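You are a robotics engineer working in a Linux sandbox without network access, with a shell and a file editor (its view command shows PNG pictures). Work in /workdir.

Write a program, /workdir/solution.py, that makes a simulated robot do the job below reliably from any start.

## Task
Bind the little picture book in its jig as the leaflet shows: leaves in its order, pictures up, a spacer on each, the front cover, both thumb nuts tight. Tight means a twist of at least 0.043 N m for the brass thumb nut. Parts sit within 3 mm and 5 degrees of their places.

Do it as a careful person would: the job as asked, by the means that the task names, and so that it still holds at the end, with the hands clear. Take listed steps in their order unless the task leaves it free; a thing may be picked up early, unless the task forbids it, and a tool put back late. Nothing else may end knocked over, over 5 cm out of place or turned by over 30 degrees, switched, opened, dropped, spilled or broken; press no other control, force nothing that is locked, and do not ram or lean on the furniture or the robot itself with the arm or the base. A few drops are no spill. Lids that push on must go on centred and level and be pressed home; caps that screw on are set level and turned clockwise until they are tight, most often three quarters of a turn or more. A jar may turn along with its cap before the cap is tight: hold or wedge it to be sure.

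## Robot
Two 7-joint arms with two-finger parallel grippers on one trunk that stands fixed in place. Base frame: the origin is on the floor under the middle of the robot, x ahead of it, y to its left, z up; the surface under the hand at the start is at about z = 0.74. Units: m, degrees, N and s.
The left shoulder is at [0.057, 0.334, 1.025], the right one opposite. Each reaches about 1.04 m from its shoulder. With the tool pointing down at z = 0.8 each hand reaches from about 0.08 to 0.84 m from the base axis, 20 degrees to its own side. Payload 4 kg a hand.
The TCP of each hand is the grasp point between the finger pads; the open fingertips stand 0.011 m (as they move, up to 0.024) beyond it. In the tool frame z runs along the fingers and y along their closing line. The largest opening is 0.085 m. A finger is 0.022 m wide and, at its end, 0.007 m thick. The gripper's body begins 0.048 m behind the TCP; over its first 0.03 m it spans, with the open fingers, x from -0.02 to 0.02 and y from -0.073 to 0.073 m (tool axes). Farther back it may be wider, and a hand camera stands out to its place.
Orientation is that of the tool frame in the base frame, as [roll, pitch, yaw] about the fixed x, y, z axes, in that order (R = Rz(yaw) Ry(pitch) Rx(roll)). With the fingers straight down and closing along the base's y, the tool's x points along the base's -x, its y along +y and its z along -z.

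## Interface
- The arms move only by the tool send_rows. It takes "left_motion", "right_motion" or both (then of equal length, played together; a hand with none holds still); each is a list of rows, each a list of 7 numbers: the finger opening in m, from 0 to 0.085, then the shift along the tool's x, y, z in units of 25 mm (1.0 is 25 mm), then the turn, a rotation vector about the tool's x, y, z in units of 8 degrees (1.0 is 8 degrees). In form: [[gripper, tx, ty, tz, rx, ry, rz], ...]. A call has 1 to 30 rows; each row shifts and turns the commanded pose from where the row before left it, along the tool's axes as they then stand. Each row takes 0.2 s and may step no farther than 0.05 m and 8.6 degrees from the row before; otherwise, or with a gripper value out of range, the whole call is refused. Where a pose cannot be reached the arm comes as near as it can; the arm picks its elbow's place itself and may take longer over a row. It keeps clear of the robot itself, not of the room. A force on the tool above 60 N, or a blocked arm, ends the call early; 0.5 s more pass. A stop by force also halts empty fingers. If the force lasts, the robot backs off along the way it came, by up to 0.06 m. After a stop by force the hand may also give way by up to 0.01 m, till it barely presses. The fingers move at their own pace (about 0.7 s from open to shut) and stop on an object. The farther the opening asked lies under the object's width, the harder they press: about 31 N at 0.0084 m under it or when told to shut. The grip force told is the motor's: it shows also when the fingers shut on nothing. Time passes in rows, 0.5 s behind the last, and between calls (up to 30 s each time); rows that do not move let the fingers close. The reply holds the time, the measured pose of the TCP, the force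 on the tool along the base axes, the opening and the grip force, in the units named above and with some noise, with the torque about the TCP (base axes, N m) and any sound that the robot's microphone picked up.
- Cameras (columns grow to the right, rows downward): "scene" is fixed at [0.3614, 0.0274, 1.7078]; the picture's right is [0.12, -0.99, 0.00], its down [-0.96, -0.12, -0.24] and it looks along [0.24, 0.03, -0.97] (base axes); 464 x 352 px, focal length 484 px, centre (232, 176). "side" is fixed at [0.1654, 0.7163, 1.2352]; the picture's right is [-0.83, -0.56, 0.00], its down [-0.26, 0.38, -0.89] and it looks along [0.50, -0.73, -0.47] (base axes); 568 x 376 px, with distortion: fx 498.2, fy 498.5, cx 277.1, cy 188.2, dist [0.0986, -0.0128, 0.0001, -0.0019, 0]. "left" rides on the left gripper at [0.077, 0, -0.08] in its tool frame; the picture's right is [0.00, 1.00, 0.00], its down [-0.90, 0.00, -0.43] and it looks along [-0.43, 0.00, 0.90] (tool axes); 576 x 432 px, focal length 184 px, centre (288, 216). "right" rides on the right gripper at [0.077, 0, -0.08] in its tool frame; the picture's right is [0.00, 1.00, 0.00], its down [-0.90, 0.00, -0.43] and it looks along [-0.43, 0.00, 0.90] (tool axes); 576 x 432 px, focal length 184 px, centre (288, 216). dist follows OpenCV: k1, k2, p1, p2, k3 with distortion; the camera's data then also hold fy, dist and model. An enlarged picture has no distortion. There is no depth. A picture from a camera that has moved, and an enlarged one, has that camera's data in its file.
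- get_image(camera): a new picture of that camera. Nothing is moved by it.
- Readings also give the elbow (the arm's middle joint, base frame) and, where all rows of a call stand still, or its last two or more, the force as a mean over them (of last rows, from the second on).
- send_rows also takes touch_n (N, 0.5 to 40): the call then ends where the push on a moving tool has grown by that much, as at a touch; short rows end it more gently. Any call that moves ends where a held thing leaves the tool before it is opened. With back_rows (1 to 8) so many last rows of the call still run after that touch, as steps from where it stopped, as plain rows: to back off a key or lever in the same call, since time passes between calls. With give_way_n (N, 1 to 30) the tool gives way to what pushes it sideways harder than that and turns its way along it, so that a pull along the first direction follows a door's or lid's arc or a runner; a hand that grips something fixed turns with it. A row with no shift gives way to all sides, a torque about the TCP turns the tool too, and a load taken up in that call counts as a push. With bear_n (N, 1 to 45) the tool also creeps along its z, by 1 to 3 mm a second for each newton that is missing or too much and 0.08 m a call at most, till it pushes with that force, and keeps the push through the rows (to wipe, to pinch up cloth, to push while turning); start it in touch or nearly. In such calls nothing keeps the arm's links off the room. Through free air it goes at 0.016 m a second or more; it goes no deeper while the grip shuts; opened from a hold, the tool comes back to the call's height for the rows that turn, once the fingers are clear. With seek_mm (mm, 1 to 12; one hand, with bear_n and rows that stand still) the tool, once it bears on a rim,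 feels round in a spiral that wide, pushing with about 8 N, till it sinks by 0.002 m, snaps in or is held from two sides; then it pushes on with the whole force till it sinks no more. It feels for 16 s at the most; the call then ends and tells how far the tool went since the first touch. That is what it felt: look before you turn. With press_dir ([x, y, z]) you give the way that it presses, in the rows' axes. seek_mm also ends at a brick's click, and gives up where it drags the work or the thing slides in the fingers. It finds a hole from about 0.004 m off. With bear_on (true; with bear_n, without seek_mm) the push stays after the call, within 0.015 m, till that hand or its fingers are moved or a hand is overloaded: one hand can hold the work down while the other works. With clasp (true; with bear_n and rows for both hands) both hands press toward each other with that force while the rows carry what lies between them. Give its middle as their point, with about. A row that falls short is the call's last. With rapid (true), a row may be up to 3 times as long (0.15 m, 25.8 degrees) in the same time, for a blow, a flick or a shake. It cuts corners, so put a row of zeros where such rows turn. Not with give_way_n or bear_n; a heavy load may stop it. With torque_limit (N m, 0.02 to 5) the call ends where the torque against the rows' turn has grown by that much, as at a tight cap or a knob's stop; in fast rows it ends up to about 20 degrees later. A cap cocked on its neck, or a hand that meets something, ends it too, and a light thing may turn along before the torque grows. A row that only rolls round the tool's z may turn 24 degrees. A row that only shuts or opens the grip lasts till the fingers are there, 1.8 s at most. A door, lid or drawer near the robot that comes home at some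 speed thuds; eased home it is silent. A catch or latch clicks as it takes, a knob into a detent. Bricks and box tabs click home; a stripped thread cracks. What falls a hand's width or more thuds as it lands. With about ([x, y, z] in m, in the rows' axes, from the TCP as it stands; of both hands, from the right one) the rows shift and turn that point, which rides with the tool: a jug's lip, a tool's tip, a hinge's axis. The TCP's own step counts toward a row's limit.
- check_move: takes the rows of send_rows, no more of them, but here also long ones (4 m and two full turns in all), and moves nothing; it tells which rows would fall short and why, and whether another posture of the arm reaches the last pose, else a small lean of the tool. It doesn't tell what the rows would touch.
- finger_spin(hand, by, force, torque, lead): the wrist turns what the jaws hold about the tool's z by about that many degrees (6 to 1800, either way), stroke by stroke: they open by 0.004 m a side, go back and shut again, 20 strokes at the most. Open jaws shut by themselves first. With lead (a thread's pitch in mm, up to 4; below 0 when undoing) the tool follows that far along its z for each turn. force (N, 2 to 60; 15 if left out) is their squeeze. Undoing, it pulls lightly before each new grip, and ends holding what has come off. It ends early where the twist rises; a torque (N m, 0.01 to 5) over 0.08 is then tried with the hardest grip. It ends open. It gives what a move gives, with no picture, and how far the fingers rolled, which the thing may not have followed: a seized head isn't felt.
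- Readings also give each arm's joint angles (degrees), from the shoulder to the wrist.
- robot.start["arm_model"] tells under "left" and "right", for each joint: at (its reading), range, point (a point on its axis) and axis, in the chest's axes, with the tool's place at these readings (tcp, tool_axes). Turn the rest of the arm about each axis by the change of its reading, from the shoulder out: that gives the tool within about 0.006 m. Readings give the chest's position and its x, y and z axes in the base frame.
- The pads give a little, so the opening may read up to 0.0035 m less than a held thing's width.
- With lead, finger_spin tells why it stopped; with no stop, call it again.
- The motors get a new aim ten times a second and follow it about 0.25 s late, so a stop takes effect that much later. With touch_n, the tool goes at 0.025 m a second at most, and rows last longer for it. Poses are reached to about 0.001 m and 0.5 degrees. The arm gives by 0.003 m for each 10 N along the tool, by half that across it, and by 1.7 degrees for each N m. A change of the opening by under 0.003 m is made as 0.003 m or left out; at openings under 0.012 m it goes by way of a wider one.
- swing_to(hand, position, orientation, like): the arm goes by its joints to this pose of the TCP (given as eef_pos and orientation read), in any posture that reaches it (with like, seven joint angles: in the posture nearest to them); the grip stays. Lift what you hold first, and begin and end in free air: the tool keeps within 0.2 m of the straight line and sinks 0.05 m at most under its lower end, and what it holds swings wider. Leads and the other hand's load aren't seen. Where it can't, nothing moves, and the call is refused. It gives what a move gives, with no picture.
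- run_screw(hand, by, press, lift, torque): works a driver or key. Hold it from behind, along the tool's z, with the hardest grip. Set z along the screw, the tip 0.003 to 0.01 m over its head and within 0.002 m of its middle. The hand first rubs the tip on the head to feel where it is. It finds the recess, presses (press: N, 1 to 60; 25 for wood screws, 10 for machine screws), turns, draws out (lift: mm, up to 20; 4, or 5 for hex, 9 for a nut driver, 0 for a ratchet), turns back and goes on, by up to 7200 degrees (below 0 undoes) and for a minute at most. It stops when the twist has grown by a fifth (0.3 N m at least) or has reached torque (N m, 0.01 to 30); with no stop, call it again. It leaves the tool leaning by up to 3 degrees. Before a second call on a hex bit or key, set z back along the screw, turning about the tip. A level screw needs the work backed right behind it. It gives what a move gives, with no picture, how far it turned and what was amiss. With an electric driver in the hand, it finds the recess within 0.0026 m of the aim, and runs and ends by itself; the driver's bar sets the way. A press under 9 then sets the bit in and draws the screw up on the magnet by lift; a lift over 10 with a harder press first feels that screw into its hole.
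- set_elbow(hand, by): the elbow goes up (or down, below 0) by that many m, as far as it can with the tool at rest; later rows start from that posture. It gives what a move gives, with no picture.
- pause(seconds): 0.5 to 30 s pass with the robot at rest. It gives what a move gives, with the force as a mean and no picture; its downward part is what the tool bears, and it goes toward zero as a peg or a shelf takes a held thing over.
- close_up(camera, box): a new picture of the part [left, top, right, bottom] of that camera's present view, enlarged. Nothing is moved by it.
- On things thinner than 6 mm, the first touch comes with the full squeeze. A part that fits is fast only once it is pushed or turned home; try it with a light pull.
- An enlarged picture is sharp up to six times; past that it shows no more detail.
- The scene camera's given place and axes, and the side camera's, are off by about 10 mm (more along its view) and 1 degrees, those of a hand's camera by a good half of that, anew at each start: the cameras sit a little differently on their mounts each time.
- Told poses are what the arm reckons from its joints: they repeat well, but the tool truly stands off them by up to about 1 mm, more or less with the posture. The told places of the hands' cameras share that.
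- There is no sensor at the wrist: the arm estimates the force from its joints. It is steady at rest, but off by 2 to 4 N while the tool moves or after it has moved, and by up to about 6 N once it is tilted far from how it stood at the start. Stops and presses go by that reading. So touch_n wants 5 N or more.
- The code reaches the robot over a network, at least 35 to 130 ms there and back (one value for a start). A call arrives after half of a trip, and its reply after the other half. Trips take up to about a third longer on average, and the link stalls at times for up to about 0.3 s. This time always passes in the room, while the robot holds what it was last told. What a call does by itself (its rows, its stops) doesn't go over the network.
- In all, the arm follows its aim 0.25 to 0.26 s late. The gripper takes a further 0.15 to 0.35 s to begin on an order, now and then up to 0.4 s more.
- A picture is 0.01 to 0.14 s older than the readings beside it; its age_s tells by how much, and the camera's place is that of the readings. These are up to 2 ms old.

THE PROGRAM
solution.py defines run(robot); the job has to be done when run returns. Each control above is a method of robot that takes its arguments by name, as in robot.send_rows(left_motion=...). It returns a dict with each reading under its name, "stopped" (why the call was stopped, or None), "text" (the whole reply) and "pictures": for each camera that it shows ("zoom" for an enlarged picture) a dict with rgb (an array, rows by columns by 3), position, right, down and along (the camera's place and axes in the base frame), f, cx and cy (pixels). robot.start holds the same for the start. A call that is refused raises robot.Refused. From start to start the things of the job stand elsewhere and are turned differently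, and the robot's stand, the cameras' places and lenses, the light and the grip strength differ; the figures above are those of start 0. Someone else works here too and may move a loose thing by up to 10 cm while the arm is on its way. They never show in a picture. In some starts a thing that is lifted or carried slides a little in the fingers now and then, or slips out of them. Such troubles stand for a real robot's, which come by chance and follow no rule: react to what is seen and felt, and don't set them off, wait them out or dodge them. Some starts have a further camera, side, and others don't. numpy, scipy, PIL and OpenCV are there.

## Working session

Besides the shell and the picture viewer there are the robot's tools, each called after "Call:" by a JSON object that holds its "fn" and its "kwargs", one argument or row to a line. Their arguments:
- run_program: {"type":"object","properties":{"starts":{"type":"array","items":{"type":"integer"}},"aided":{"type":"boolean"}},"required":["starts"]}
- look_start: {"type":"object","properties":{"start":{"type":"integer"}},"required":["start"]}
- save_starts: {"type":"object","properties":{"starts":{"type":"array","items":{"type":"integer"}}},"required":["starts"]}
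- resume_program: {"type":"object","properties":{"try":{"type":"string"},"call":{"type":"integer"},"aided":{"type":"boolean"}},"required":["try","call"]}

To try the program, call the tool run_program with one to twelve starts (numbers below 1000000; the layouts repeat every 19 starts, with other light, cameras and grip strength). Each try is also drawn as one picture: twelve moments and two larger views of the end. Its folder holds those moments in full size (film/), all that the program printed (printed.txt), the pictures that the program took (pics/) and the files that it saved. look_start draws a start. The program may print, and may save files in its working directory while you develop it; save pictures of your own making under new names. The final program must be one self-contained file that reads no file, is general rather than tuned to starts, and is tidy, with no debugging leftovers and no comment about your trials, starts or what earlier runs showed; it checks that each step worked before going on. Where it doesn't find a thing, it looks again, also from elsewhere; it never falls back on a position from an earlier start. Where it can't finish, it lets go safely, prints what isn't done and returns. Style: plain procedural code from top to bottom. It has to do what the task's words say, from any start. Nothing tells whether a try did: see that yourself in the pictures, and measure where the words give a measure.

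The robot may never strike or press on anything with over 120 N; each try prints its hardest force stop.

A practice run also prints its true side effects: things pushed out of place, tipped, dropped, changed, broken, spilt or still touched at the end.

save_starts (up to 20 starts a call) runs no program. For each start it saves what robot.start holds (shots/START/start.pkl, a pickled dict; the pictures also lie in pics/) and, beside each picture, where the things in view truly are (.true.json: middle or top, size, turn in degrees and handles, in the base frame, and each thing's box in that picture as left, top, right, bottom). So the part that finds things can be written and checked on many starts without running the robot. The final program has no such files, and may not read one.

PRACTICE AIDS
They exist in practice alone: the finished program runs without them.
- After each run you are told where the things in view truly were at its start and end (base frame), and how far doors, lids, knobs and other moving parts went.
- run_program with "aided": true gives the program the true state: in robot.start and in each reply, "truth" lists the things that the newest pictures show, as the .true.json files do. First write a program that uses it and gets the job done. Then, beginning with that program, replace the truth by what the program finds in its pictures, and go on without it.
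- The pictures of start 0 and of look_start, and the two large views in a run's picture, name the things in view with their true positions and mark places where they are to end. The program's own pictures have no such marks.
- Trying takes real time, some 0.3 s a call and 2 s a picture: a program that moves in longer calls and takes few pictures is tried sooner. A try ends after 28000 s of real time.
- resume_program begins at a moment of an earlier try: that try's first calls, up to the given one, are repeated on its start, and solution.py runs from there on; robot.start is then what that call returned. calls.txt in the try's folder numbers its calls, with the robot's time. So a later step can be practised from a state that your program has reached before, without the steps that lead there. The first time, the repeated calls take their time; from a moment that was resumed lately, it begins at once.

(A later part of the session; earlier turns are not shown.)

```bash
cd /workdir && cat src/p2.py
```

```text
# ---------------------------------------------------------------- pictures

def camera_pose(picture):
    u, _, v = np.linalg.svd(np.stack([picture["right"], picture["down"], picture["along"]], 1))
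    return pose(u @ v, picture["position"])


def pixels(lens, points):
    """Where points in the camera's frame fall in its picture."""
    depth = np.maximum(points[..., 2:], 0.001)
    return lens.centre + lens.f * points[..., :2] / depth


def sample(image, uv):
    flat = np.asarray(uv, np.float32).reshape(-1, uv.shape[-2], 2)
    values = cv2.remap(image, flat[..., 0], flat[..., 1], cv2.INTER_LINEAR, borderMode=cv2.BORDER_REPLICATE)
    return values.reshape(uv.shape[:-1] + (3,))


def tint(rgb):
    log = np.log(rgb + 6.0)
    return log - log.mean(-1, keepdims=True)


def tint_distance(rgb, wanted, spread=(0.85, 1.4)):
    """How unlike a colour is to the wanted tint, which shade makes deeper and glare paler."""
    seen, wanted = tint(rgb), np.asarray(wanted)
    strength = np.clip(seen @ wanted / (wanted @ wanted + 1e-9), *spread)
    return norm(seen - strength[..., None] * wanted, axis=-1)


def white_balance(rgb):
    colours = cv2.blur(rgb.astype(np.float32), (5, 5)).reshape(-1, 3)
    colours = colours[(colours.max(1) < 250) & (norm(tint(colours), axis=1) < 0.25)]
    white = np.median(colours[colours.mean(1) >= np.percentile(colours.mean(1), 85)], 0)
    return white.mean() / white


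def gripper_boxes(hand, T):
    """Boxes around the fingers, their links and the palm, as (pose, corner, corner) in mm."""
    half, tip = opening(hand) / MM / 2, fingertip(opening(hand))
    boxes = [(T, (-38, -45, -120), (32, 45, -47))]
    for s in (-1, 1):
        for x, y0, y1, z0, z1 in ((12.5, half - 1, half + 9, tip - 40, tip + 1),
                                  (10, half + 5, half + 22, tip - 48, tip - 12),
                                  (20, half + 2, half + 33, -50, tip - 36),
                                  (20, half / 2, half + 33, -60, tip - 52)):
            boxes.append((T, (-x, min(s * y0, s * y1), z0), (x, max(s * y0, s * y1), z1)))
    return boxes


def look(hand, points=None):
    """A picture from a hand's camera, enlarged around these points."""
    lens = S.lens[hand]
    centre, half = lens.size / 2, lens.size / 2
    if points is not None:
        uv = pixels(lens, apply(inv(tool(hand) @ S.mount[hand] @ S.correction[hand]), points))
        low, high = np.clip(uv.min(0), 0, lens.size), np.clip(uv.max(0), 0, lens.size)
        half = lens.size / 2 * np.clip(((high - low) / lens.size).max(), 1 / 6, 1)
        centre = np.clip((low + high) / 2, half, lens.size - half)
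    box = [int(round(v)) for v in (*(centre - half), *(centre + half))]
    picture = S.robot.close_up(camera=hand, box=box)["pictures"]["zoom"]
    told = camera_pose(picture)
    hand_pose = told @ inv(S.mount[hand])
    image = cv2.GaussianBlur((picture["rgb"] * lens.gain).astype(np.float32), (0, 0), 0.7)
    blockers = gripper_boxes(hand, hand_pose)
    if S.leaflet is not None:
        blockers.append((S.leaflet, (-220, -5, -8), (220, 345, -1)))
    return SimpleNamespace(image=image, f=picture["f"], centre=np.array([picture["cx"], picture["cy"]]) - 0.5,
                           told=told, camera=told @ S.correction[hand], tool=hand_pose, blockers=blockers)


def visible(view, points):
    """Which points lie inside the picture with no blocker in front of them."""
    local = apply(inv(view.camera), points)
    uv = pixels(view, local)
    seen = (local[:, 2] > 0.02) & (uv > 3).all(1) & (uv < np.array(view.image.shape[1::-1]) - 4).all(1)
    for T, low, high in view.blockers:
        eye = apply(inv(T), view.camera[:3, 3]) / MM
        ray = apply(inv(T), points) / MM - eye + 1e-9
        a, b = (low - eye) / ray, (high - eye) / ray
        seen &= np.minimum(a, b).max(1) > np.minimum(np.maximum(a, b).min(1), 1)
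    return seen


def rectify(view, points):
    """The picture's colours at a grid of points, and where they can be seen."""
    seen = visible(view, points[::3, ::3].reshape(-1, 3)).reshape(points[::3, ::3].shape[:2])
    seen = seen.repeat(3, 0).repeat(3, 1)[:points.shape[0], :points.shape[1]]
    return sample(view.image, pixels(view, apply(inv(view.camera), points))), seen


# ---------------------------------------------------------------- outlines of the parts
# An outline is an array of rows: point, direction along the edge, direction out of the material.

def edge(a, b, out):
    a, b = np.array(a, float), np.array(b, float)
    length = norm(b - a)
    s = np.linspace(1 / length, 1 - 1 / length, max(2, int(length / 2)))[:, None]
    return np.hstack([a + s * (b - a), np.tile([*(b - a) / length, *out], (len(s), 1))])


def block_edges(x0, x1, y, low, high, eye):
    """Silhouette of a block's near end, far end and sides: the lower edge where a wall faces the eye."""
    walls = (((x1, -y), (x1, y), (1, 0)), ((x0, -y), (x0, y), (-1, 0)),
             ((x0, y), (x1, y), (0, 1)), ((x0, -y), (x1, -y), (0, -1)))
    edges = []
    for a, b, out in walls:
        z = low if np.dot(eye[:2] - a, out) > 0 else high
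        edges.append(edge((*a, z), (*b, z), (*out, 0)))
    return edges


def print_edges(x0, x1, y, z, eye):
    return [e * [1, 1, 1, 1, 1, 1, -1, -1, 1] for e in block_edges(x0, x1, y, z, z, eye)]


def hole_edges(thickness, eye):
    """The rims of what shows through the two holes."""
    angle = (np.arange(28) + 0.5) * np.pi / 14
    radial = np.stack([np.cos(angle), np.sin(angle), 0 * angle], 1)
    edges = []
    for y in (-HOLE_Y, HOLE_Y):
        rim = (0, y, 0) + HOLE_R * radial
        rim[:, 2] = np.where(((eye - rim) * radial).sum(1) < 0, 0, thickness)
        other = rim + (eye - rim) * ((thickness - 2 * rim[:, 2]) / (eye[2] - rim[:, 2]))[:, None]
        through = norm(other[:, :2] - (0, y), axis=1) < HOLE_R
        edges.append(np.hstack([rim, np.cross((0, 0, 1), radial), -radial])[through])
    return edges


def turned_edges(y, rings, eye, step):
    """Silhouette of a turned shape, given as rings of (radius, height)."""
    angles = np.arange(36) * np.pi / 18
    points = np.array([(r * np.cos(a), y + r * np.sin(a), z) for r, z in rings for a in angles])
    centre = points.mean(0)
    sight, *across = np.linalg.svd((centre - eye)[None])[2]
    flat = (points - eye) @ np.transpose(across) / ((points - eye) @ sight)[:, None]
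    hull = points[cv2.convexHull(np.float32(flat * 1000), returnPoints=False).ravel()]
    rows = []
    for a, b in zip(hull, np.roll(hull, -1, 0)):
        out = np.cross(b - a, a - eye)
        out *= np.sign(out @ (a - centre)) / norm(out)
        count = max(1, int(norm(b - a) / step))
        rows += [(*(a + (k + 0.5) / count * (b - a)), *(b - a) / norm(b - a), *out) for k in range(count)]
    return np.array(rows)


def outlines(kind, eye):
    """A thing's outlines as seen from the eye, each with points that show its own colour."""
    if kind == "nut":
        rings = ((NUT_R, 0), (NUT_R, NUT_H - 1), (NUT_R - 1, NUT_H))
        return [(turned_edges(0, rings, eye, 0.6), grid((-4, 0, 4), (-4, 0, 4), (2, 6)))]
    if kind == "jig":
        return [(np.vstack(block_edges(*JIG, JIG_FOOT, JIG_TOP, eye)),
                 np.vstack([grid(range(-115, 25, 6), (-41, 41), [JIG_TOP]),
                            grid((-119, 25), range(-36, 37, 6), [JIG_TOP])]))]
    if kind == "spacer":
        edges = block_edges(-SPACER_HALF, SPACER_HALF, HALF, 0, SPACER, eye) + hole_edges(SPACER, eye)
        return [(np.vstack(edges), grid((-4, 0, 4), range(-12, 13, 4), [SPACER]))]
    if kind == "cover":
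        edges = block_edges(FAR, NEAR, HALF, 0, COVER, eye) + hole_edges(COVER, eye) + print_edges(*LABEL, COVER, eye)
    else:
        stub = block_edges(STEP + 3, NEAR, HALF, 0, STUB, eye)
        edges = (block_edges(FAR, STEP, HALF, 0, LEAF, eye)[1:] + stub[:1] + stub[2:]
                 + hole_edges(STUB, eye) + print_edges(*PICTURE, LEAF, eye))
    return [(np.vstack(edges), grid((-16, -8, -4, 0, 4), range(-12, 13, 4), [STUB]))]


# ---------------------------------------------------------------- fitting outlines to a picture

def find_edges(view, T, kind, reach):
    """Look across each visible outline point for where the thing's colour ends.

    Gives rows of: point, picture normal, the edge's place along it, found or not, pixels a metre.
    """
    local = inv(view.camera) @ T
    found = [np.zeros((0, 8))]
    for outline, inside in outlines(kind, inv(local)[:3, 3] / MM):
        outline = outline[visible(view, apply(T, outline[:, :3] * MM))]
        inside = inside[visible(view, apply(T, inside * MM))]
        if len(outline) < 3 or len(inside) < 3:
            continue
        points = outline[:, :3] * MM
        uv = pixels(view, apply(local, points))
        along = pixels(view, apply(local, points + 0.2 * MM * outline[:, 3:6])) - uv
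        along /= norm(along, axis=1, keepdims=True) + 1e-9
        outward = pixels(view, apply(local, points + 0.2 * MM * outline[:, 6:])) - uv
        normal = along[:, ::-1] * (1, -1)
        normal *= np.sign((normal * outward).sum(1, keepdims=True))
        scale = view.f / np.median(apply(local, points)[:, 2])
        width = max(2.5, reach * scale)
        steps = np.arange(-int(width) - 4, int(width) + 5.0)
        profile = np.mean([sample(view.image, (uv + k * along)[:, None] + steps[:, None] * normal[:, None])
                           for k in (-1, 0, 1)], 0)
        own = np.median(sample(view.image, pixels(view, apply(local, inside * MM))), 0)
        brass = kind == "nut"
        unlike = tint_distance(profile, TINT["nut"], (0.6, 2.2)) if brass else tint_distance(profile, tint(own))
        if kind == "spacer":
            unlike += 0.6 * np.maximum(0, np.log((profile.mean(-1) + 6) / (own.mean() + 6)) - 0.2)
        unlike = np.minimum(unlike, 0.45)
        rise = (unlike[:, 4:] + unlike[:, 3:-1] - unlike[:, 1:-3] - unlike[:, :-4]) / 2
        best = 1 + (rise * np.exp(-0.5 * (steps[2:-2] / width) ** 2))[:, 1:-1].argmax(1)
        each = np.arange(len(best))
        window = profile[each[:, None], best[:, None] + np.arange(-1, 6)]
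        change = window[:, -1] - window[:, 0]
        if kind != "spacer":
            change -= 0.9 * np.outer(change @ own, own) / (own @ own + 1e-9)
        weight = np.maximum(0, (np.diff(window, axis=1) * change[:, None]).sum(2)) ** 2 + 1e-9
        place = (normal * uv).sum(1) + steps[best + 2] + weight @ np.arange(-2.5, 3) / weight.sum(1)
        right_colour = unlike[each, best] < 0.2 if brass else tint_distance(own, TINT[kind], (0.5, 3)) < 0.16
        found.append(np.column_stack([points, normal, place, (rise[each, best] > 0.06) & right_colour,
                                      np.full(len(best), scale)]))
    return np.vstack(found)


def misfit(view, T, edges):
    """Distance in metres from each model point to the edge found for it."""
    uv = pixels(view, apply(inv(view.camera) @ T, edges[:, :3]))
    return ((uv * edges[:, 3:5]).sum(1) - edges[:, 5]) / edges[:, 7]


def fit(kind, guess, slack, views, reaches=(6, 4, 2.5, 1.5, 0.8, 0.6), least=0.35):
    """Fit a thing's pose to pictures.

    slack is how far off the guess may be (three values in mm, three in degrees), reaches are the
    ever narrower bands searched for edges, and least is the share of the outline that has to show.
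    """
    def errors(v, edges):
        return np.concatenate([misfit(view, guess @ nudge(v), e) for view, e in zip(views, edges)])

    slack, v = np.array(slack) * np.repeat([MM, np.pi / 180], 3), np.zeros(6)
    for reach in np.array(reaches) * MM:
        edges = [find_edges(view, guess @ nudge(v), kind, reach) for view in views]
        used = [e[e[:, 6] > 0] for e in edges]
        if sum(len(e) for e in used) < 15:
            return SimpleNamespace(pose=guess, quality=0.0, edges=np.vstack(used))
        for _ in range(4):
            error = errors(v, used)
            slope = np.stack([errors(v + d, used) - error for d in 1e-5 * np.eye(6)], 1) / 1e-5
            weight = 1 / (1 + (error / max(0.35 * reach, 0.4 * MM)) ** 2) ** 2 / (1.4 * reach) ** 2
            v -= np.linalg.solve(slope.T @ (slope * weight[:, None]) + np.diag(slack ** -2),
                                 slope.T @ (weight * error) + v / slack ** 2)
    T, error, edges = guess @ nudge(v), errors(v, edges), np.vstack(edges)
    matched = (edges[:, 6] > 0) & (abs(error) < np.maximum(0.4 * MM, 1 / edges[:, 7]))
    whole = sum(len(outline) for outline, _ in outlines(kind, (inv(T) @ views[0].camera)[:3, 3] / MM))
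    return SimpleNamespace(pose=T, quality=matched.sum() / max(len(edges), least * whole), edges=edges[matched])


# ---------------------------------------------------------------- finding things

def template(kind, yaw, cell):
    """Weights that favour a thing's colour where it should be and punish it around."""
    low, high = bounds(kind)
    centre = (low + high) / 2
    radius = int((norm(high[:2] - centre[:2]) + 9) / cell)
    u, v = np.meshgrid(*[np.arange(-radius, radius + 1) * cell] * 2, indexing="ij")
    x, y, _ = np.moveaxis(np.stack([u, v, 0 * u], -1) @ rot("z", yaw) + centre, -1, 0)

    def beyond(x0, x1, half):
        return np.maximum(np.maximum(x0 - x, x - x1), abs(y) - half)

    out = np.hypot(x, y) - NUT_R if kind == "nut" else beyond(low[0], high[0], high[1])
    own, other = out < -0.5, (out > 2.5) & (out < 8)
    if kind == "jig":
        own &= beyond(FAR, NEAR, HALF) > 3
    elif kind == "cover":
        own &= beyond(*LABEL) > 1
        other |= beyond(*LABEL) < -1
    elif kind in LEAVES:
        own &= beyond(*PICTURE) > 0
    return np.float32(own / own.sum() - other / other.sum())


def candidates(view, kind, count, height, cell=1.5):
    """Rough poses of the likeliest things of a kind in a picture, from a top-down map of its colour."""
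    xs, ys = np.arange(0.3, 0.95, cell * MM), np.arange(-0.6, 0.6, cell * MM)
    colours, seen = rectify(view, np.stack(np.meshgrid(xs, ys, [height], indexing="ij"), -1)[:, :, 0])
    if kind == "spacer":
        shade = colours.mean(-1) / np.percentile(view.image.mean(-1), 92)
        match = np.exp(-(norm(tint(colours), axis=-1) / 0.16) ** 2) * np.clip((0.55 - shade) / 0.15, 0, 1)
    else:
        spread, tolerance = ((0.45, 2), 0.13) if kind == "nut" else ((0.8, 1.7), 0.08)
        match = np.exp(-(tint_distance(colours, TINT[kind], spread) / tolerance) ** 2)
    match = np.float32(np.where(seen, match, 0.3))
    yaws = [0] if kind == "nut" else range(0, 360 if kind in LEAVES + ("cover",) else 180, 6)
    score, turn = np.full(match.shape, -1.0), np.zeros(match.shape)
    for yaw in yaws:
        value = cv2.filter2D(match, -1, template(kind, yaw, cell))
        turn[value > score] = yaw
        score = np.maximum(score, value)
    rough = []
    for _ in range(count):
        i, j = np.unravel_index(score.argmax(), score.shape)
        if score[i, j] < 0.3:
            break
        cv2.circle(score, (int(j), int(i)), int(min(bounds(kind)[1, :2]) * 1.8 / cell), -1.0, -1)
        centre = bounds(kind).mean(0) * MM
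        top = JIG_TOP if kind == "jig" else bounds(kind)[1, 2]
        for flip in (0, 180) if kind in LEAVES + ("cover",) else (0,):
            rough.append(pose(rot("z", turn[i, j] + flip), (xs[i], ys[j], height)) @ shift(-centre[0], 0, -top * MM))
    return rough


def spot(hand, kind, count=1):
    """The things of a kind that this hand's camera makes out from where it is, best first."""
    height = {"jig": TABLE + 0.018, "nut": TABLE + 0.009}.get(kind, REST + 0.002)
    slacks = {"jig": [(20, 20, 15, 1, 1, 10)], "nut": [(20, 20, 2, 0.1, 0.1, 0.1), (40, 40, 40, 0.1, 0.1, 0.1)]}
    found = []
    for guess in candidates(look(hand), kind, count + 3, height):
        places = [middle(kind, result.pose) for result in found]
        if len(places) >= count and all(norm(middle(kind, guess) - place) > 0.02 for place in places):
            break
        view = look(hand, corners(kind, guess, 16))
        results = [fit(kind, guess, slack, [view])
                   for slack in slacks.get(kind, [(20, 20, 15, 1, 1, 10), (30, 30, 30, 20, 20, 10)])]
        result = results[-1] if results[-1].quality > results[0].quality + 0.1 else results[0]
        if result.quality > (0.75 if kind == "nut" else 0.62) and TABLE - 0.015 < middle(kind, result.pose)[2] < CLEAR:
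            found.append(result)
    distinct = []
    for result in sorted(found, key=lambda result: -result.quality):
        if all(norm(middle(kind, result.pose) - middle(kind, T)) > 0.01 for T in distinct):
            distinct.append(result.pose)
    return distinct


def vantage(point, aside=0.0, height=0.11):
    """The nearer hand, and a pose from which its camera looks down on a point."""
    hand = min(HANDS, key=lambda hand: norm(point - S.shoulder[hand]))
    bearing = np.degrees(np.arctan2(*(point - S.shoulder[hand])[1::-1]))
    for back, lean in product((0.06, 0.1, 0.15, 0.2, 0.3), range(0, 33, 8)):
        T = pose(downward(bearing, lean), point + rot("z", bearing) @ (-back, aside, height))
        if possible(hand, T):
            return hand, T
    raise Setback("no camera can be brought there")


def visit(hand, T):
    """Bring an open, empty hand to a pose and let it settle for a picture."""
    use(hand)
    S.jaw[hand] = 0.085
    far = norm((T - S.aim[hand])[:3, 3]) > 0.2
    travel(hand, T, TABLE + 0.17 if far else CLEAR)
    follow(hand, [S.aim[hand]])
    return hand


def search(kind, near=None, wanted=lambda T: True, count=1):
    """Look for a thing around a place, then from one lookout after another."""
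    lookouts = [] if near is None else [vantage(np.r_[near[:2], TABLE], aside, 0.16) for aside in (0, 0.08, -0.08)]
    for hand, heading, x, y in (("right", 180, 0.58, -0.05), ("left", 0, 0.58, 0.15), ("right", 180, 0.64, -0.25),
                                ("right", 150, 0.50, -0.15), ("left", -30, 0.50, 0.30), ("left", 0, 0.62, 0.05)):
        lookouts.append((hand, pose(downward(heading), (x, y, TABLE + 0.24))))
    for hand, lookout in lookouts:
        found = [T for T in spot(visit(hand, lookout), kind, count) if wanted(T)]
        if found:
            return found
    raise Setback(f"the {NAMES[kind]} is nowhere to be seen")


def examine(kind, T):
    """The pose of a part that may lie anyhow, from three close views."""
    point, views = middle(kind, T), []
    slack = (15, 15, 15, 0.1, 0.1, 0.1) if kind == "nut" else (15, 15, 15, 12, 12, 8)
    for aside in (0, 0.06, -0.06):
        views.append(look(visit(*vantage(point, aside)), corners(kind, T, 20)))
        views[-1].blockers += posts()
        result = fit(kind, T, slack, views, (10, 8, 6, 4, 2.5, 1.5, 0.8, 0.6))
        T = result.pose if result.quality > 0.45 else T
    if result.quality < 0.55:
        raise Setback(f"the {NAMES[kind]} cannot be made out from close by")
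    return T


def posts():
    return [(S.jig, (-3, y - 3, 0), (3, y + 3, POST_TOP)) for y in (-HOLE_Y, HOLE_Y)]


def post_tip(y):
    return pose(p=apply(S.jig, (0, y * MM, POST_TOP * MM)))


def find_tip(hand, tip):
    """The exact place of a post's tip, which shows as a plain disc; the book has some play in the jig."""
    view = look(hand, corners("nut", tip, 10))
    angles = np.arange(24) * np.pi / 12
    ring = np.stack([np.cos(angles), np.sin(angles), 0 * angles], 1)
    places = grid(*[np.arange(-2.5, 2.51, 0.1)] * 2, [0])
    core, inside, outside = (
        np.log(6 + sample(view.image, pixels(view, apply(inv(view.camera) @ tip, (places[:, None] + r * ring) * MM))))
        for r in (0.5, 1.15, 1.7))
    rim, spots = (np.minimum(norm(colours - core.mean(1, keepdims=True), axis=2) / 0.3, 1).mean(1)
                  for colours in (outside, inside))
    return tip @ shift(*places[np.argmax(rim - spots)] * MM) if np.max(rim - spots) > 0.4 else tip


def measure_jig(hand, *blockers):
    """Bring the jig's pose up to date from a picture; tells whether enough of it showed."""
    view = look(hand, corners("jig", S.jig, 8))
    view.blockers += [(S.jig, (FAR - 2, -HALF - 2, -1), (NEAR + 2, HALF + 2, S.height + 1)), *blockers]
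    result = fit("jig", S.jig, (6, 6, 0.6, 0.2, 0.2, 3), [view], least=0.3)
    if result.quality > 0.55:
        S.jig = level(result.pose)
    return result.quality > 0.55


def find_jig():
    """Measure the jig afresh, searching for it if it has been moved."""
    if measure_jig(visit(*vantage(middle("jig", S.jig)))):
        return
    T = level(search("jig", middle("jig", S.jig))[0])
    T[2, 3] = S.jig[2, 3]
    S.jig = T if T[:3, 0] @ S.jig[:3, 0] > 0 else end_for_end(T)
    measure_jig(visit(*vantage(middle("jig", S.jig))))


def end_for_end(jig):
    return jig @ pose(rot("z", 180), ((JIG[0] + JIG[1]) * MM, 0, 0))


def orient_jig():
    """Tell the jig's ends apart: the posts break the plain colour of the back cover."""
    find_jig()
    view = look(vantage(middle("jig", S.jig))[0], corners("jig", S.jig, 8))
    feet = np.array([grid(range(-4, 5), y + np.arange(-4, 5), [0]) for y in (-HOLE_Y, HOLE_Y)]) * MM
    ends = [S.jig, end_for_end(S.jig)]
    marks = [np.log(6 + sample(view.image, pixels(view, apply(inv(view.camera) @ T, feet)))).std(1).mean()
             for T in ends]
    if max(marks) < 3 * min(marks):
        raise Setback("the posts cannot be made out")
    S.jig = ends[np.argmax(marks)]


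def calibrate(hand, kind, T):
    """Find how a hand's camera really sits, from views of one part as the hand turns over it."""
    def errors(v):
        for view, _ in shots:
            view.camera = view.told @ nudge(v[:6])
        seen = [misfit(view, T @ nudge(v[6:]), edges) / MM for view, edges in shots]
        return np.concatenate(seen + [v[:6] / np.repeat([0.006, 0.01], 3)])

    use(hand)
    centre = middle(kind, T)
    toward = (S.shoulder[hand] - centre) * (1, 1, 0)
    over = centre + toward * max(0.03, norm(toward) - 0.62) / norm(toward)
    shots, v, scatter = [], np.zeros(12), np.inf
    for turn, lean, height in ((0, 0, 0.17), (0, 22, 0.11), (55, -18, 0.12), (115, 0, 0.11), (0, 0, 0.09),
                               (-55, -18, 0.12), (-115, 0, 0.11)):
        goal = pose(downward(MID_HEADING[hand] + turn, lean), over + (0, 0, height))
        if not possible(hand, goal):
            continue
        travel(hand, goal)
        follow(hand, [S.aim[hand]])
        view = look(hand, corners(kind, T @ nudge(v[6:]), 18))
        result = fit(kind, T @ nudge(v[6:]), (15, 15, 10, 2, 2, 5), [view], (12, 9, 6, 4, 2.5, 1.5, 0.8, 0.6))
        if result.quality > 0.7:
            shots.append((view, result.edges))
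            solution = least_squares(errors, v, x_scale=0.001)
            v, scatter = solution.x, np.std(solution.fun)
            S.correction[hand] = nudge(v[:6])
    if len(shots) < 5 or scatter > 0.7:
        S.correction[hand] = np.eye(4)
        raise Setback(f"the {hand} camera's views of the {NAMES[kind]} disagree")


def leaflet_behind(jig):
    """The face of the leaflet that leans behind the jig: x across it, y up it, z out of it."""
    foot = middle("jig", jig)
    return pose(rot("y", 38) @ np.array([[0, 0, -1], [-1, 0, 0], [0, 1, 0]]), (foot[0] + 0.07, foot[1], TABLE))


def read_leaflet():
    """The order of the leaves: each is drawn in full colour only in the step that adds it."""
    us, vs = np.arange(-0.36, 0.3, MM), np.arange(0.10, 0.36, MM)
    face = apply(S.leaflet, np.stack(np.meshgrid(us, vs, [0], indexing="ij"), -1)[:, :, 0])
    for hand, aside, back in (("left", 0.03, 0.13), ("right", -0.03, 0.13), ("left", 0.08, 0.18)):
        use(hand)
        travel(hand, pose(downward(0, 38), S.leaflet[:3, 3] + (-back, aside, 0.33)), TABLE + 0.17)
        colours, seen = rectify(look(hand, face[::50, ::37].reshape(-1, 3)), face)
        places = {}
        for colour in LEAVES:
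            match = np.exp(-(tint_distance(colours, TINT[colour], (0.9, 3)) / 0.1) ** 2) * seen
            mass = cv2.GaussianBlur(np.float32(match), (0, 0), 14)
            i, j = np.unravel_index(mass.argmax(), mass.shape)
            peak = mass[i, j]
            cv2.circle(mass, (int(j), int(i)), 50, 0.0, -1)
            if peak > 0.05 and peak > 1.4 * mass.max():
                places[colour] = (i, j)
        if len(places) == len(LEAVES):
            S.leaflet = S.leaflet @ shift(np.mean([us[i] for i, _ in places.values()]) + 0.041)
            top = max(j for _, j in places.values())
            return sorted(places, key=lambda colour: (round((top - places[colour][1]) / 95), places[colour][0]))
    raise Setback("the leaflet cannot be read")


def set_up(robot):
    S.robot, S.reading, S.leaflet, S.held, S.height = robot, robot.start, None, None, 0.0
    S.aim, S.jaw, S.lens, S.mount, S.correction, S.shoulder = {}, {}, {}, {}, {}, {}
    chest = pose(np.transpose(robot.start["chest axes"]), robot.start["chest position"])
    for hand in HANDS:
        picture = robot.start["pictures"][hand]
        arm = robot.start["arm_model"][hand]
        S.aim[hand], S.jaw[hand] = tool(hand), 0.085
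        S.lens[hand] = SimpleNamespace(f=picture["f"], centre=np.array([picture["cx"], picture["cy"]]),
                                       size=np.array(picture["rgb"].shape[1::-1]), gain=white_balance(picture["rgb"]))
        S.mount[hand], S.correction[hand] = inv(tool(hand)) @ camera_pose(picture), np.eye(4)
        S.shoulder[hand] = apply(chest, arm["point"][1])
        S.hand_length = norm(np.subtract(arm["tcp"], arm["point"][5]))
```

```bash
cd /workdir && sed -n 1,330p src/p3.py
```

```text
def survey():
    """Find the jig and the parts, read the leaflet and calibrate both cameras; gives the order of the leaves."""
    S.jig = search("jig")[0]
    S.leaflet = leaflet_behind(S.jig)
    order = read_leaflet()
    for hand in HANDS:
        visit(hand, pose(downward(MID_HEADING[hand]), (0.55, middle("jig", S.jig)[1] + 0.12 * SIDE[hand], TABLE + 0.24)))
        leaves = [(kind, T) for kind in LEAVES for T in spot(hand, kind)] or [("blue", search("blue")[0])]
        calibrate(hand, *min(leaves, key=lambda leaf: norm(middle(*leaf) - S.shoulder[hand])))
    S.jig = level(search("jig")[0])
    S.known = {kind: spot("right", kind) for kind in LEAVES + ("cover",)}
    S.known["spacer"] = spot("right", "spacer", 4)
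    S.known["nut"] = spot("right", "nut", 2)
    orient_jig()
    return order


# ---------------------------------------------------------------- holding things

def take(hand, kind, T, grip, width):
    """Lower the open fingers around a part, shut them on it and lift it."""
    aim = steer(hand, T @ shift(z=0.014) @ grip, 0.008)
    if creep(hand, pose(p=-0.014 * T[:3, 2]) @ aim) > 0.0015:
        move(hand, shift(z=0.001) @ tool(hand))
    overlap = bounds(kind)[1, 2] * MM - apply(inv(T), fingertips(tool(hand), width))[:, 2].min()
    if overlap < (0.006 if kind == "nut" else 0.001):
        raise Setback(f"the fingers cannot get down beside the {NAMES[kind]}")
    set_jaw(hand, width - 0.004)
    if abs(opening(hand) - width) > 0.002:
        raise Setback(f"the fingers missed the {NAMES[kind]}")
    held = inv(tool(hand)) @ T
    held[1, 3] = inv(grip)[1, 3]
    S.held = SimpleNamespace(hand=hand, kind=kind, pose=held, width=width)
    move(hand, shift(z=0.02) @ S.aim[hand], 0.008)


def gripping():
    return S.held is not None and abs(opening(S.held.hand) - S.held.width) < 0.002


def in_hand():
    """Where the held part is now."""
    hand, kind = S.held.hand, S.held.kind
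    if not gripping():
        raise Setback(f"the {NAMES[kind]} has left the fingers")
    view = look(hand, corners(kind, tool(hand) @ S.held.pose, 12))
    view.blockers += posts()
    guess = view.tool @ S.held.pose
    if kind == "nut":
        result = fit(kind, guess, (3, 3, 0.01, 0.1, 0.1, 0.1), [view], (4, 2.5, 1.5, 0.8, 0.6))
    else:
        result = fit(kind, guess, (4, 1, 3, 3, 6, 2), [view], (4, 2.5, 1.5, 0.8, 0.6))
        if result.quality < 0.75:
            wider = fit(kind, guess, (10, 2, 6, 10, 20, 3), [view], (12, 9, 6, 4, 2.5, 1.5, 0.8, 0.6))
            result = max(result, wider, key=lambda result: result.quality)
    if result.quality < 0.5:
        raise Setback(f"the {NAMES[kind]} cannot be made out in the fingers")
    S.held.pose = inv(view.tool) @ result.pose
    return result.pose


def release(hand):
    set_jaw(hand, opening(hand) + 0.01)
    S.held = None
    move(hand, raised(hand, S.aim[hand], CLEAR + 0.005), 0.01)


def put_back():
    """Lay the held part down where it came from, as level as the arm can."""
    hand, kind = S.held.hand, S.held.kind
    turns = {"nut": range(0, 360, 30), "spacer": (0, 180)}.get(kind, [0])
    options = []
    for turn, tip in product(turns, range(-40, 41, 5)):
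        goal = S.home @ pose(rot("z", turn)) @ inv(S.held.pose) @ pose(rot("y", tip))
        goal = pose(p=middle(kind, S.home) - middle(kind, goal @ S.held.pose)) @ goal
        goal = shift(z=S.home[2, 3] - corners(kind, goal @ S.held.pose)[:, 2].min()) @ goal
        options.append((strain(hand, [goal]) + 3 * abs(tip), goal))
    goal = min(options, key=lambda option: option[0])[1]
    travel(hand, shift(z=0.015) @ goal)
    creep(hand, shift(z=-0.0005) @ goal)
    release(hand)


def let_go():
    """After a setback: put down what is still held, open the fingers and lift them clear."""
    for hand in HANDS:
        try:
            if gripping() and S.held.hand == hand:
                put_back()
        except Setback as trouble:
            print(f"Setback: {trouble}")
        if S.held and S.held.hand == hand:
            S.last_seen, S.held = middle(S.held.kind, tool(hand) @ S.held.pose), None
        if fingertips(tool(hand), opening(hand))[:, 2].min() < CLEAR:
            set_jaw(hand, max(S.jaw[hand], opening(hand) + 0.006 * (S.reading[hand + "_gripper_force"] > 3)))
            follow(hand, path(hand, S.aim[hand], drawn_in(hand, raised(hand, S.aim[hand], CLEAR + 0.005)), 0.01))


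def next_part(kind):
    """The place where the next part of a kind was seen at the start, if it was."""
    S.home = S.known[kind].pop(0) if S.known[kind] else None
    S.last_seen = None if S.home is None else middle(kind, S.home)
    return S.home


def find_part(kind, taken=()):
    """Find a part that is not where it was thought to be, passing over those that still wait or are in place."""
    others = [middle(kind, T) for T in (*S.known[kind], *taken)]

    def wanted(T):
        return all(norm((middle(kind, T) - other)[:2]) > 0.012 for other in others)

    try:
        found = search(kind, S.last_seen, wanted, len(others) + 1)
    except Setback:
        if not S.known[kind]:
            raise
        return next_part(kind)
    if S.last_seen is not None:
        found.sort(key=lambda T: norm(middle(kind, T) - S.last_seen))
    T = examine(kind, found[0])
    S.last_seen = middle(kind, T)
    return T


# ---------------------------------------------------------------- leaves, spacers and the cover

def holds(kind):
    """Places to hold a flat part, as x, y and turn in its frame; only the first serves for threading it."""
    if kind == "spacer":
        return [(0, 0, 0), (0, 0, 90), (0, 14, 90), (0, -14, 90)]
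    return [(-24, 0, 0), (-47, 0, 0), (-70, 0, 0), (-92, 0, 0)]


def flat_grip(kind, hold, heading, lean):
    """The tool's pose in the frame of a flat part that it holds by two opposite edges."""
    x, y, turn = hold
    angle = np.radians(abs(lean)) + 1e-6
    depth = 2.5 + 0.4 * PAD * np.sin(angle)
    height = depth + bounds(kind)[1, 2] / 2
    behind = -height * np.tan(angle)
    ahead = min(height / np.tan(angle), 2 * PAD / np.cos(angle) + behind)
    way = 1 if lean >= 0 else -1
    corner = np.array([-way * (ahead + behind) / 2, 0, -depth])
    tcp = corner - downward(0, lean) @ (-way * PAD, 0, fingertip(2 * (SPACER_HALF if turn else HALF) * MM))
    return pose(rot("z", heading + turn), (x * MM, y * MM, 0)) @ pose(downward(0, lean), tcp * MM)


def plan_flat(kind, T, hold):
    """The hand and grip that reach both the part and the posts, as upright as can be.

    Where the jig is far off, the part is threaded with a slight tilt, which its holes allow.
    Where it cannot go straight to the posts, it is to go back to its rest first.
    """
    turns = (0, 180) if kind == "spacer" else [0]
    stages = [[S.jig @ pose(rot("x", way * tilt)) for way in (-1, 1)] for tilt in (0, 3, 5, 7)]
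    stages = (stages if hold == holds(kind)[0] else []) + ([] if S.home is None else [[S.home]])
    for ends in stages:
        options = []
        for turn, heading, lean in product(turns, (0, 180), range(-12, 31, 2)):
            grip = flat_grip(kind, hold, heading, lean)
            start = T @ pose(rot("z", turn))
            for hand, end in product(HANDS, ends):
                stops = [shift(z=z) @ P @ grip for P in (end, start) for z in (0.045, 0)]
                options.append((strain(hand, stops) + abs(lean) * (1 if lean > 0 else 2), hand, start, grip))
        cost, hand, start, grip = min(options, key=lambda option: option[0])
        if np.isfinite(cost):
            return hand, start, grip, ends[0] is not S.home
    raise Setback(f"the {NAMES[kind]} is out of reach")


def on_rest(T):
    return slant(T) < 2.5 and abs(T[2, 3] - REST) < 0.003


def pick_flat(kind, T, hold):
    """Pick up a flat part; tells whether it can go straight to the posts in this grip."""
    hand, T, grip, direct = plan_flat(kind, T, hold)
    width = 2 * (SPACER_HALF if hold[2] else HALF) * MM
    use(hand)
    S.jaw[hand] = width + 0.007
    travel(hand, shift(z=0.045) @ T @ grip)
    view = look(hand, corners(kind, T, 14))
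    view.blockers += posts()
    result = fit(kind, T, (10, 10, 5, 1, 1, 8), [view])
    if result.quality < 0.6:
        raise Setback(f"the {NAMES[kind]} is not where it was")
    if S.home is None or on_rest(result.pose):
        S.home = result.pose
    take(hand, kind, result.pose, grip, width)
    in_hand()
    return direct


def thread_flat(layer):
    """Lower the held part over the posts and let it drop onto the stack; gives where it then lies."""
    hand, kind = S.held.hand, S.held.kind

    def over(height, x=0.0, y=0.0):
        for tilt in sorted(range(-9, 10), key=abs):
            part = S.jig @ pose(rot("x", tilt), np.array([x, y, POST_TOP + abs(tilt) / 3]) * MM)
            goal = part @ inv(S.held.pose)
            if stretch(hand, goal) < REACH and -goal[2, 2] > np.cos(np.radians(40)):
                return shift(z=height * MM) @ goal
        raise Setback(f"the {NAMES[kind]} has turned too far in the fingers")

    def threaded():
        holes = apply(inv(S.jig) @ in_hand(), grid([0], (-HOLE_Y, HOLE_Y), [0]) * MM) / MM
        return holes[:, 2].max() < POST_TOP - 2 and norm(holes[:, :2] - [[0, -HOLE_Y], [0, HOLE_Y]], axis=1).max() < 2.5

    for x, y in ((0, 0), (0, 0), (0.7, 0), (-0.7, 0), (0, 0.7), (0, -0.7)):
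        for back in (0, 30, -30):
            travel(hand, over(9, back))
            if measure_jig(hand, (in_hand(), *(bounds(kind) + [[-1.5], [1.5]]))):
                break
        else:
            raise Setback("the jig is not where it was")
        aim = steer(hand, over(2.5, x, y), 0.0065)
        drop = apply(inv(S.jig), fingertips(tool(hand), opening(hand)))[:, 2].min() - (layer + 1) * MM
        creep(hand, shift(z=-min(drop, (POST_TOP + 2 - layer) * MM)) @ aim)
        if threaded():
            break
    else:
        raise Setback(f"the {NAMES[kind]} does not go on the posts")
    release(hand)
    S.last_seen = middle(kind, S.jig)
    S.height = max(S.height, layer + bounds(kind)[1, 2])
    return in_stack(hand, kind, layer) if measure_jig(hand) else None


def in_stack(hand, kind, layer):
    """The pose of a part if it is seen to lie flat in its place in the stack, else None."""
    place = S.jig @ shift(z=layer * MM)
    view = look(hand, corners(kind, place, 12))
    view.blockers += posts()
    result = fit(kind, place, (2, 2, 8, 5, 5, 3), [view])
    return result.pose if result.quality > 0.65 and seated(kind, result.pose, layer) else None


def seated(kind, T, layer):
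    if kind == "spacer" and T[:3, 0] @ S.jig[:3, 0] < 0:
        T = T @ pose(rot("z", 180))
    off = (corners(kind, inv(S.jig) @ T) - corners(kind, shift(z=layer * MM))) / MM
    return abs(off[:, 2]).max() < 2 and norm(off.mean(0)[:2]) < 2.8 and norm(off[:, :2], axis=1).max() < 5


def add_flat(kind, layer):
    """Bring one flat part into the stack, whatever befalls it on the way."""
    T, tries = next_part(kind), 0
    for _ in range(12):
        try:
            if T is None:
                find_jig()
                T = in_stack(visit(*vantage(middle(kind, S.jig))), kind, layer)
                T = find_part(kind) if T is None else T
            if seated(kind, T, layer):
                return
            hold = holds(kind)[0 if T is S.home else tries % 4]
            tries += T is not S.home
            direct = pick_flat(kind, T, hold)
            tries = 0
            if direct:
                T = thread_flat(layer)
            else:
                put_back()
                T = S.home
        except Setback as trouble:
            print(f"Setback: {trouble}")
            let_go()
            T = None
    raise Setback(f"the {NAMES[kind]} could not be put in its place")


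def fit_cover(hand):
    place = S.jig @ shift(z=STACK * MM)
    view = look(hand, corners("cover", place, 16))
    view.blockers += [(post_tip(y), (-NUT_R, -NUT_R, -7), (NUT_R, NUT_R, NUT_H)) for y in (-HOLE_Y, HOLE_Y)]
    return fit("cover", place, (6, 6, 8, 5, 5, 8), [view])


def reseat_book(T):
    """Take the whole book by its sides, set it square in the jig and slide it off the fence that it rides on."""
    place = S.jig @ shift(z=STACK * MM)
    downhill = np.clip(T[:2, 2] * 0.06, -0.002, 0.002)
    T = pose(rot("z", yaw_of(T)), (*T[:2, 3], place[2, 3]))
    options = []
    for hand, heading, lean in product(HANDS, (0, 180), range(-12, 31, 2)):
        grip = shift(z=-0.015) @ flat_grip("cover", holds("cover")[1], heading, lean)
        stops = [shift(z=z) @ P @ grip for P in (T, place) for z in (0.03, 0)]
        options.append((strain(hand, stops) + abs(lean), hand, grip))
    _, hand, grip = min(options, key=lambda option: option[0])
    use(hand)
    S.jaw[hand] = 0.07
    travel(hand, shift(z=0.03) @ T @ grip)
    creep(hand, T @ grip)
    set_jaw(hand, 0.052)
    move(hand, shift(z=0.003) @ S.aim[hand], 0.003)
    creep(hand, shift(z=-0.0035) @ steer(hand, shift(z=0.003) @ place @ grip, 0.002), 0.001)
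    follow(hand, [shift(*downhill * share) @ S.aim[hand] for share in (0.5, 1)])
    release(hand)


def square_book():
    """See to it that the book lies flat between the jig's fences; tells whether it does."""
    for tries_left in range(5, -1, -1):
        find_jig()
        cover = fit_cover(visit(*vantage(middle("cover", S.jig))))
        if cover.quality < 0.55:
            raise Setback("the book is not in the jig")
        if seated("cover", cover.pose, STACK):
            return True
        if tries_left:
            reseat_book(cover.pose)
    return False


# ---------------------------------------------------------------- thumb nuts

def nut_grip(heading, lean):
    """The tool's pose in the frame of an upright nut, with the fingertips just above its lower rim."""
    corner = np.array([0.24 * lean - PAD, 0, 2.5])
    tcp = corner - downward(0, lean) @ (-PAD, 0, fingertip(2 * NUT_R * MM))
    return pose(rot("z", heading)) @ pose(downward(0, lean), tcp * MM)


def plan_nut(y, T=None):
    """The hand, heading and lean for turning a nut on this post, and the headings for picking it up at T."""
    for leans in ([0], range(6, 28, 3)):
```

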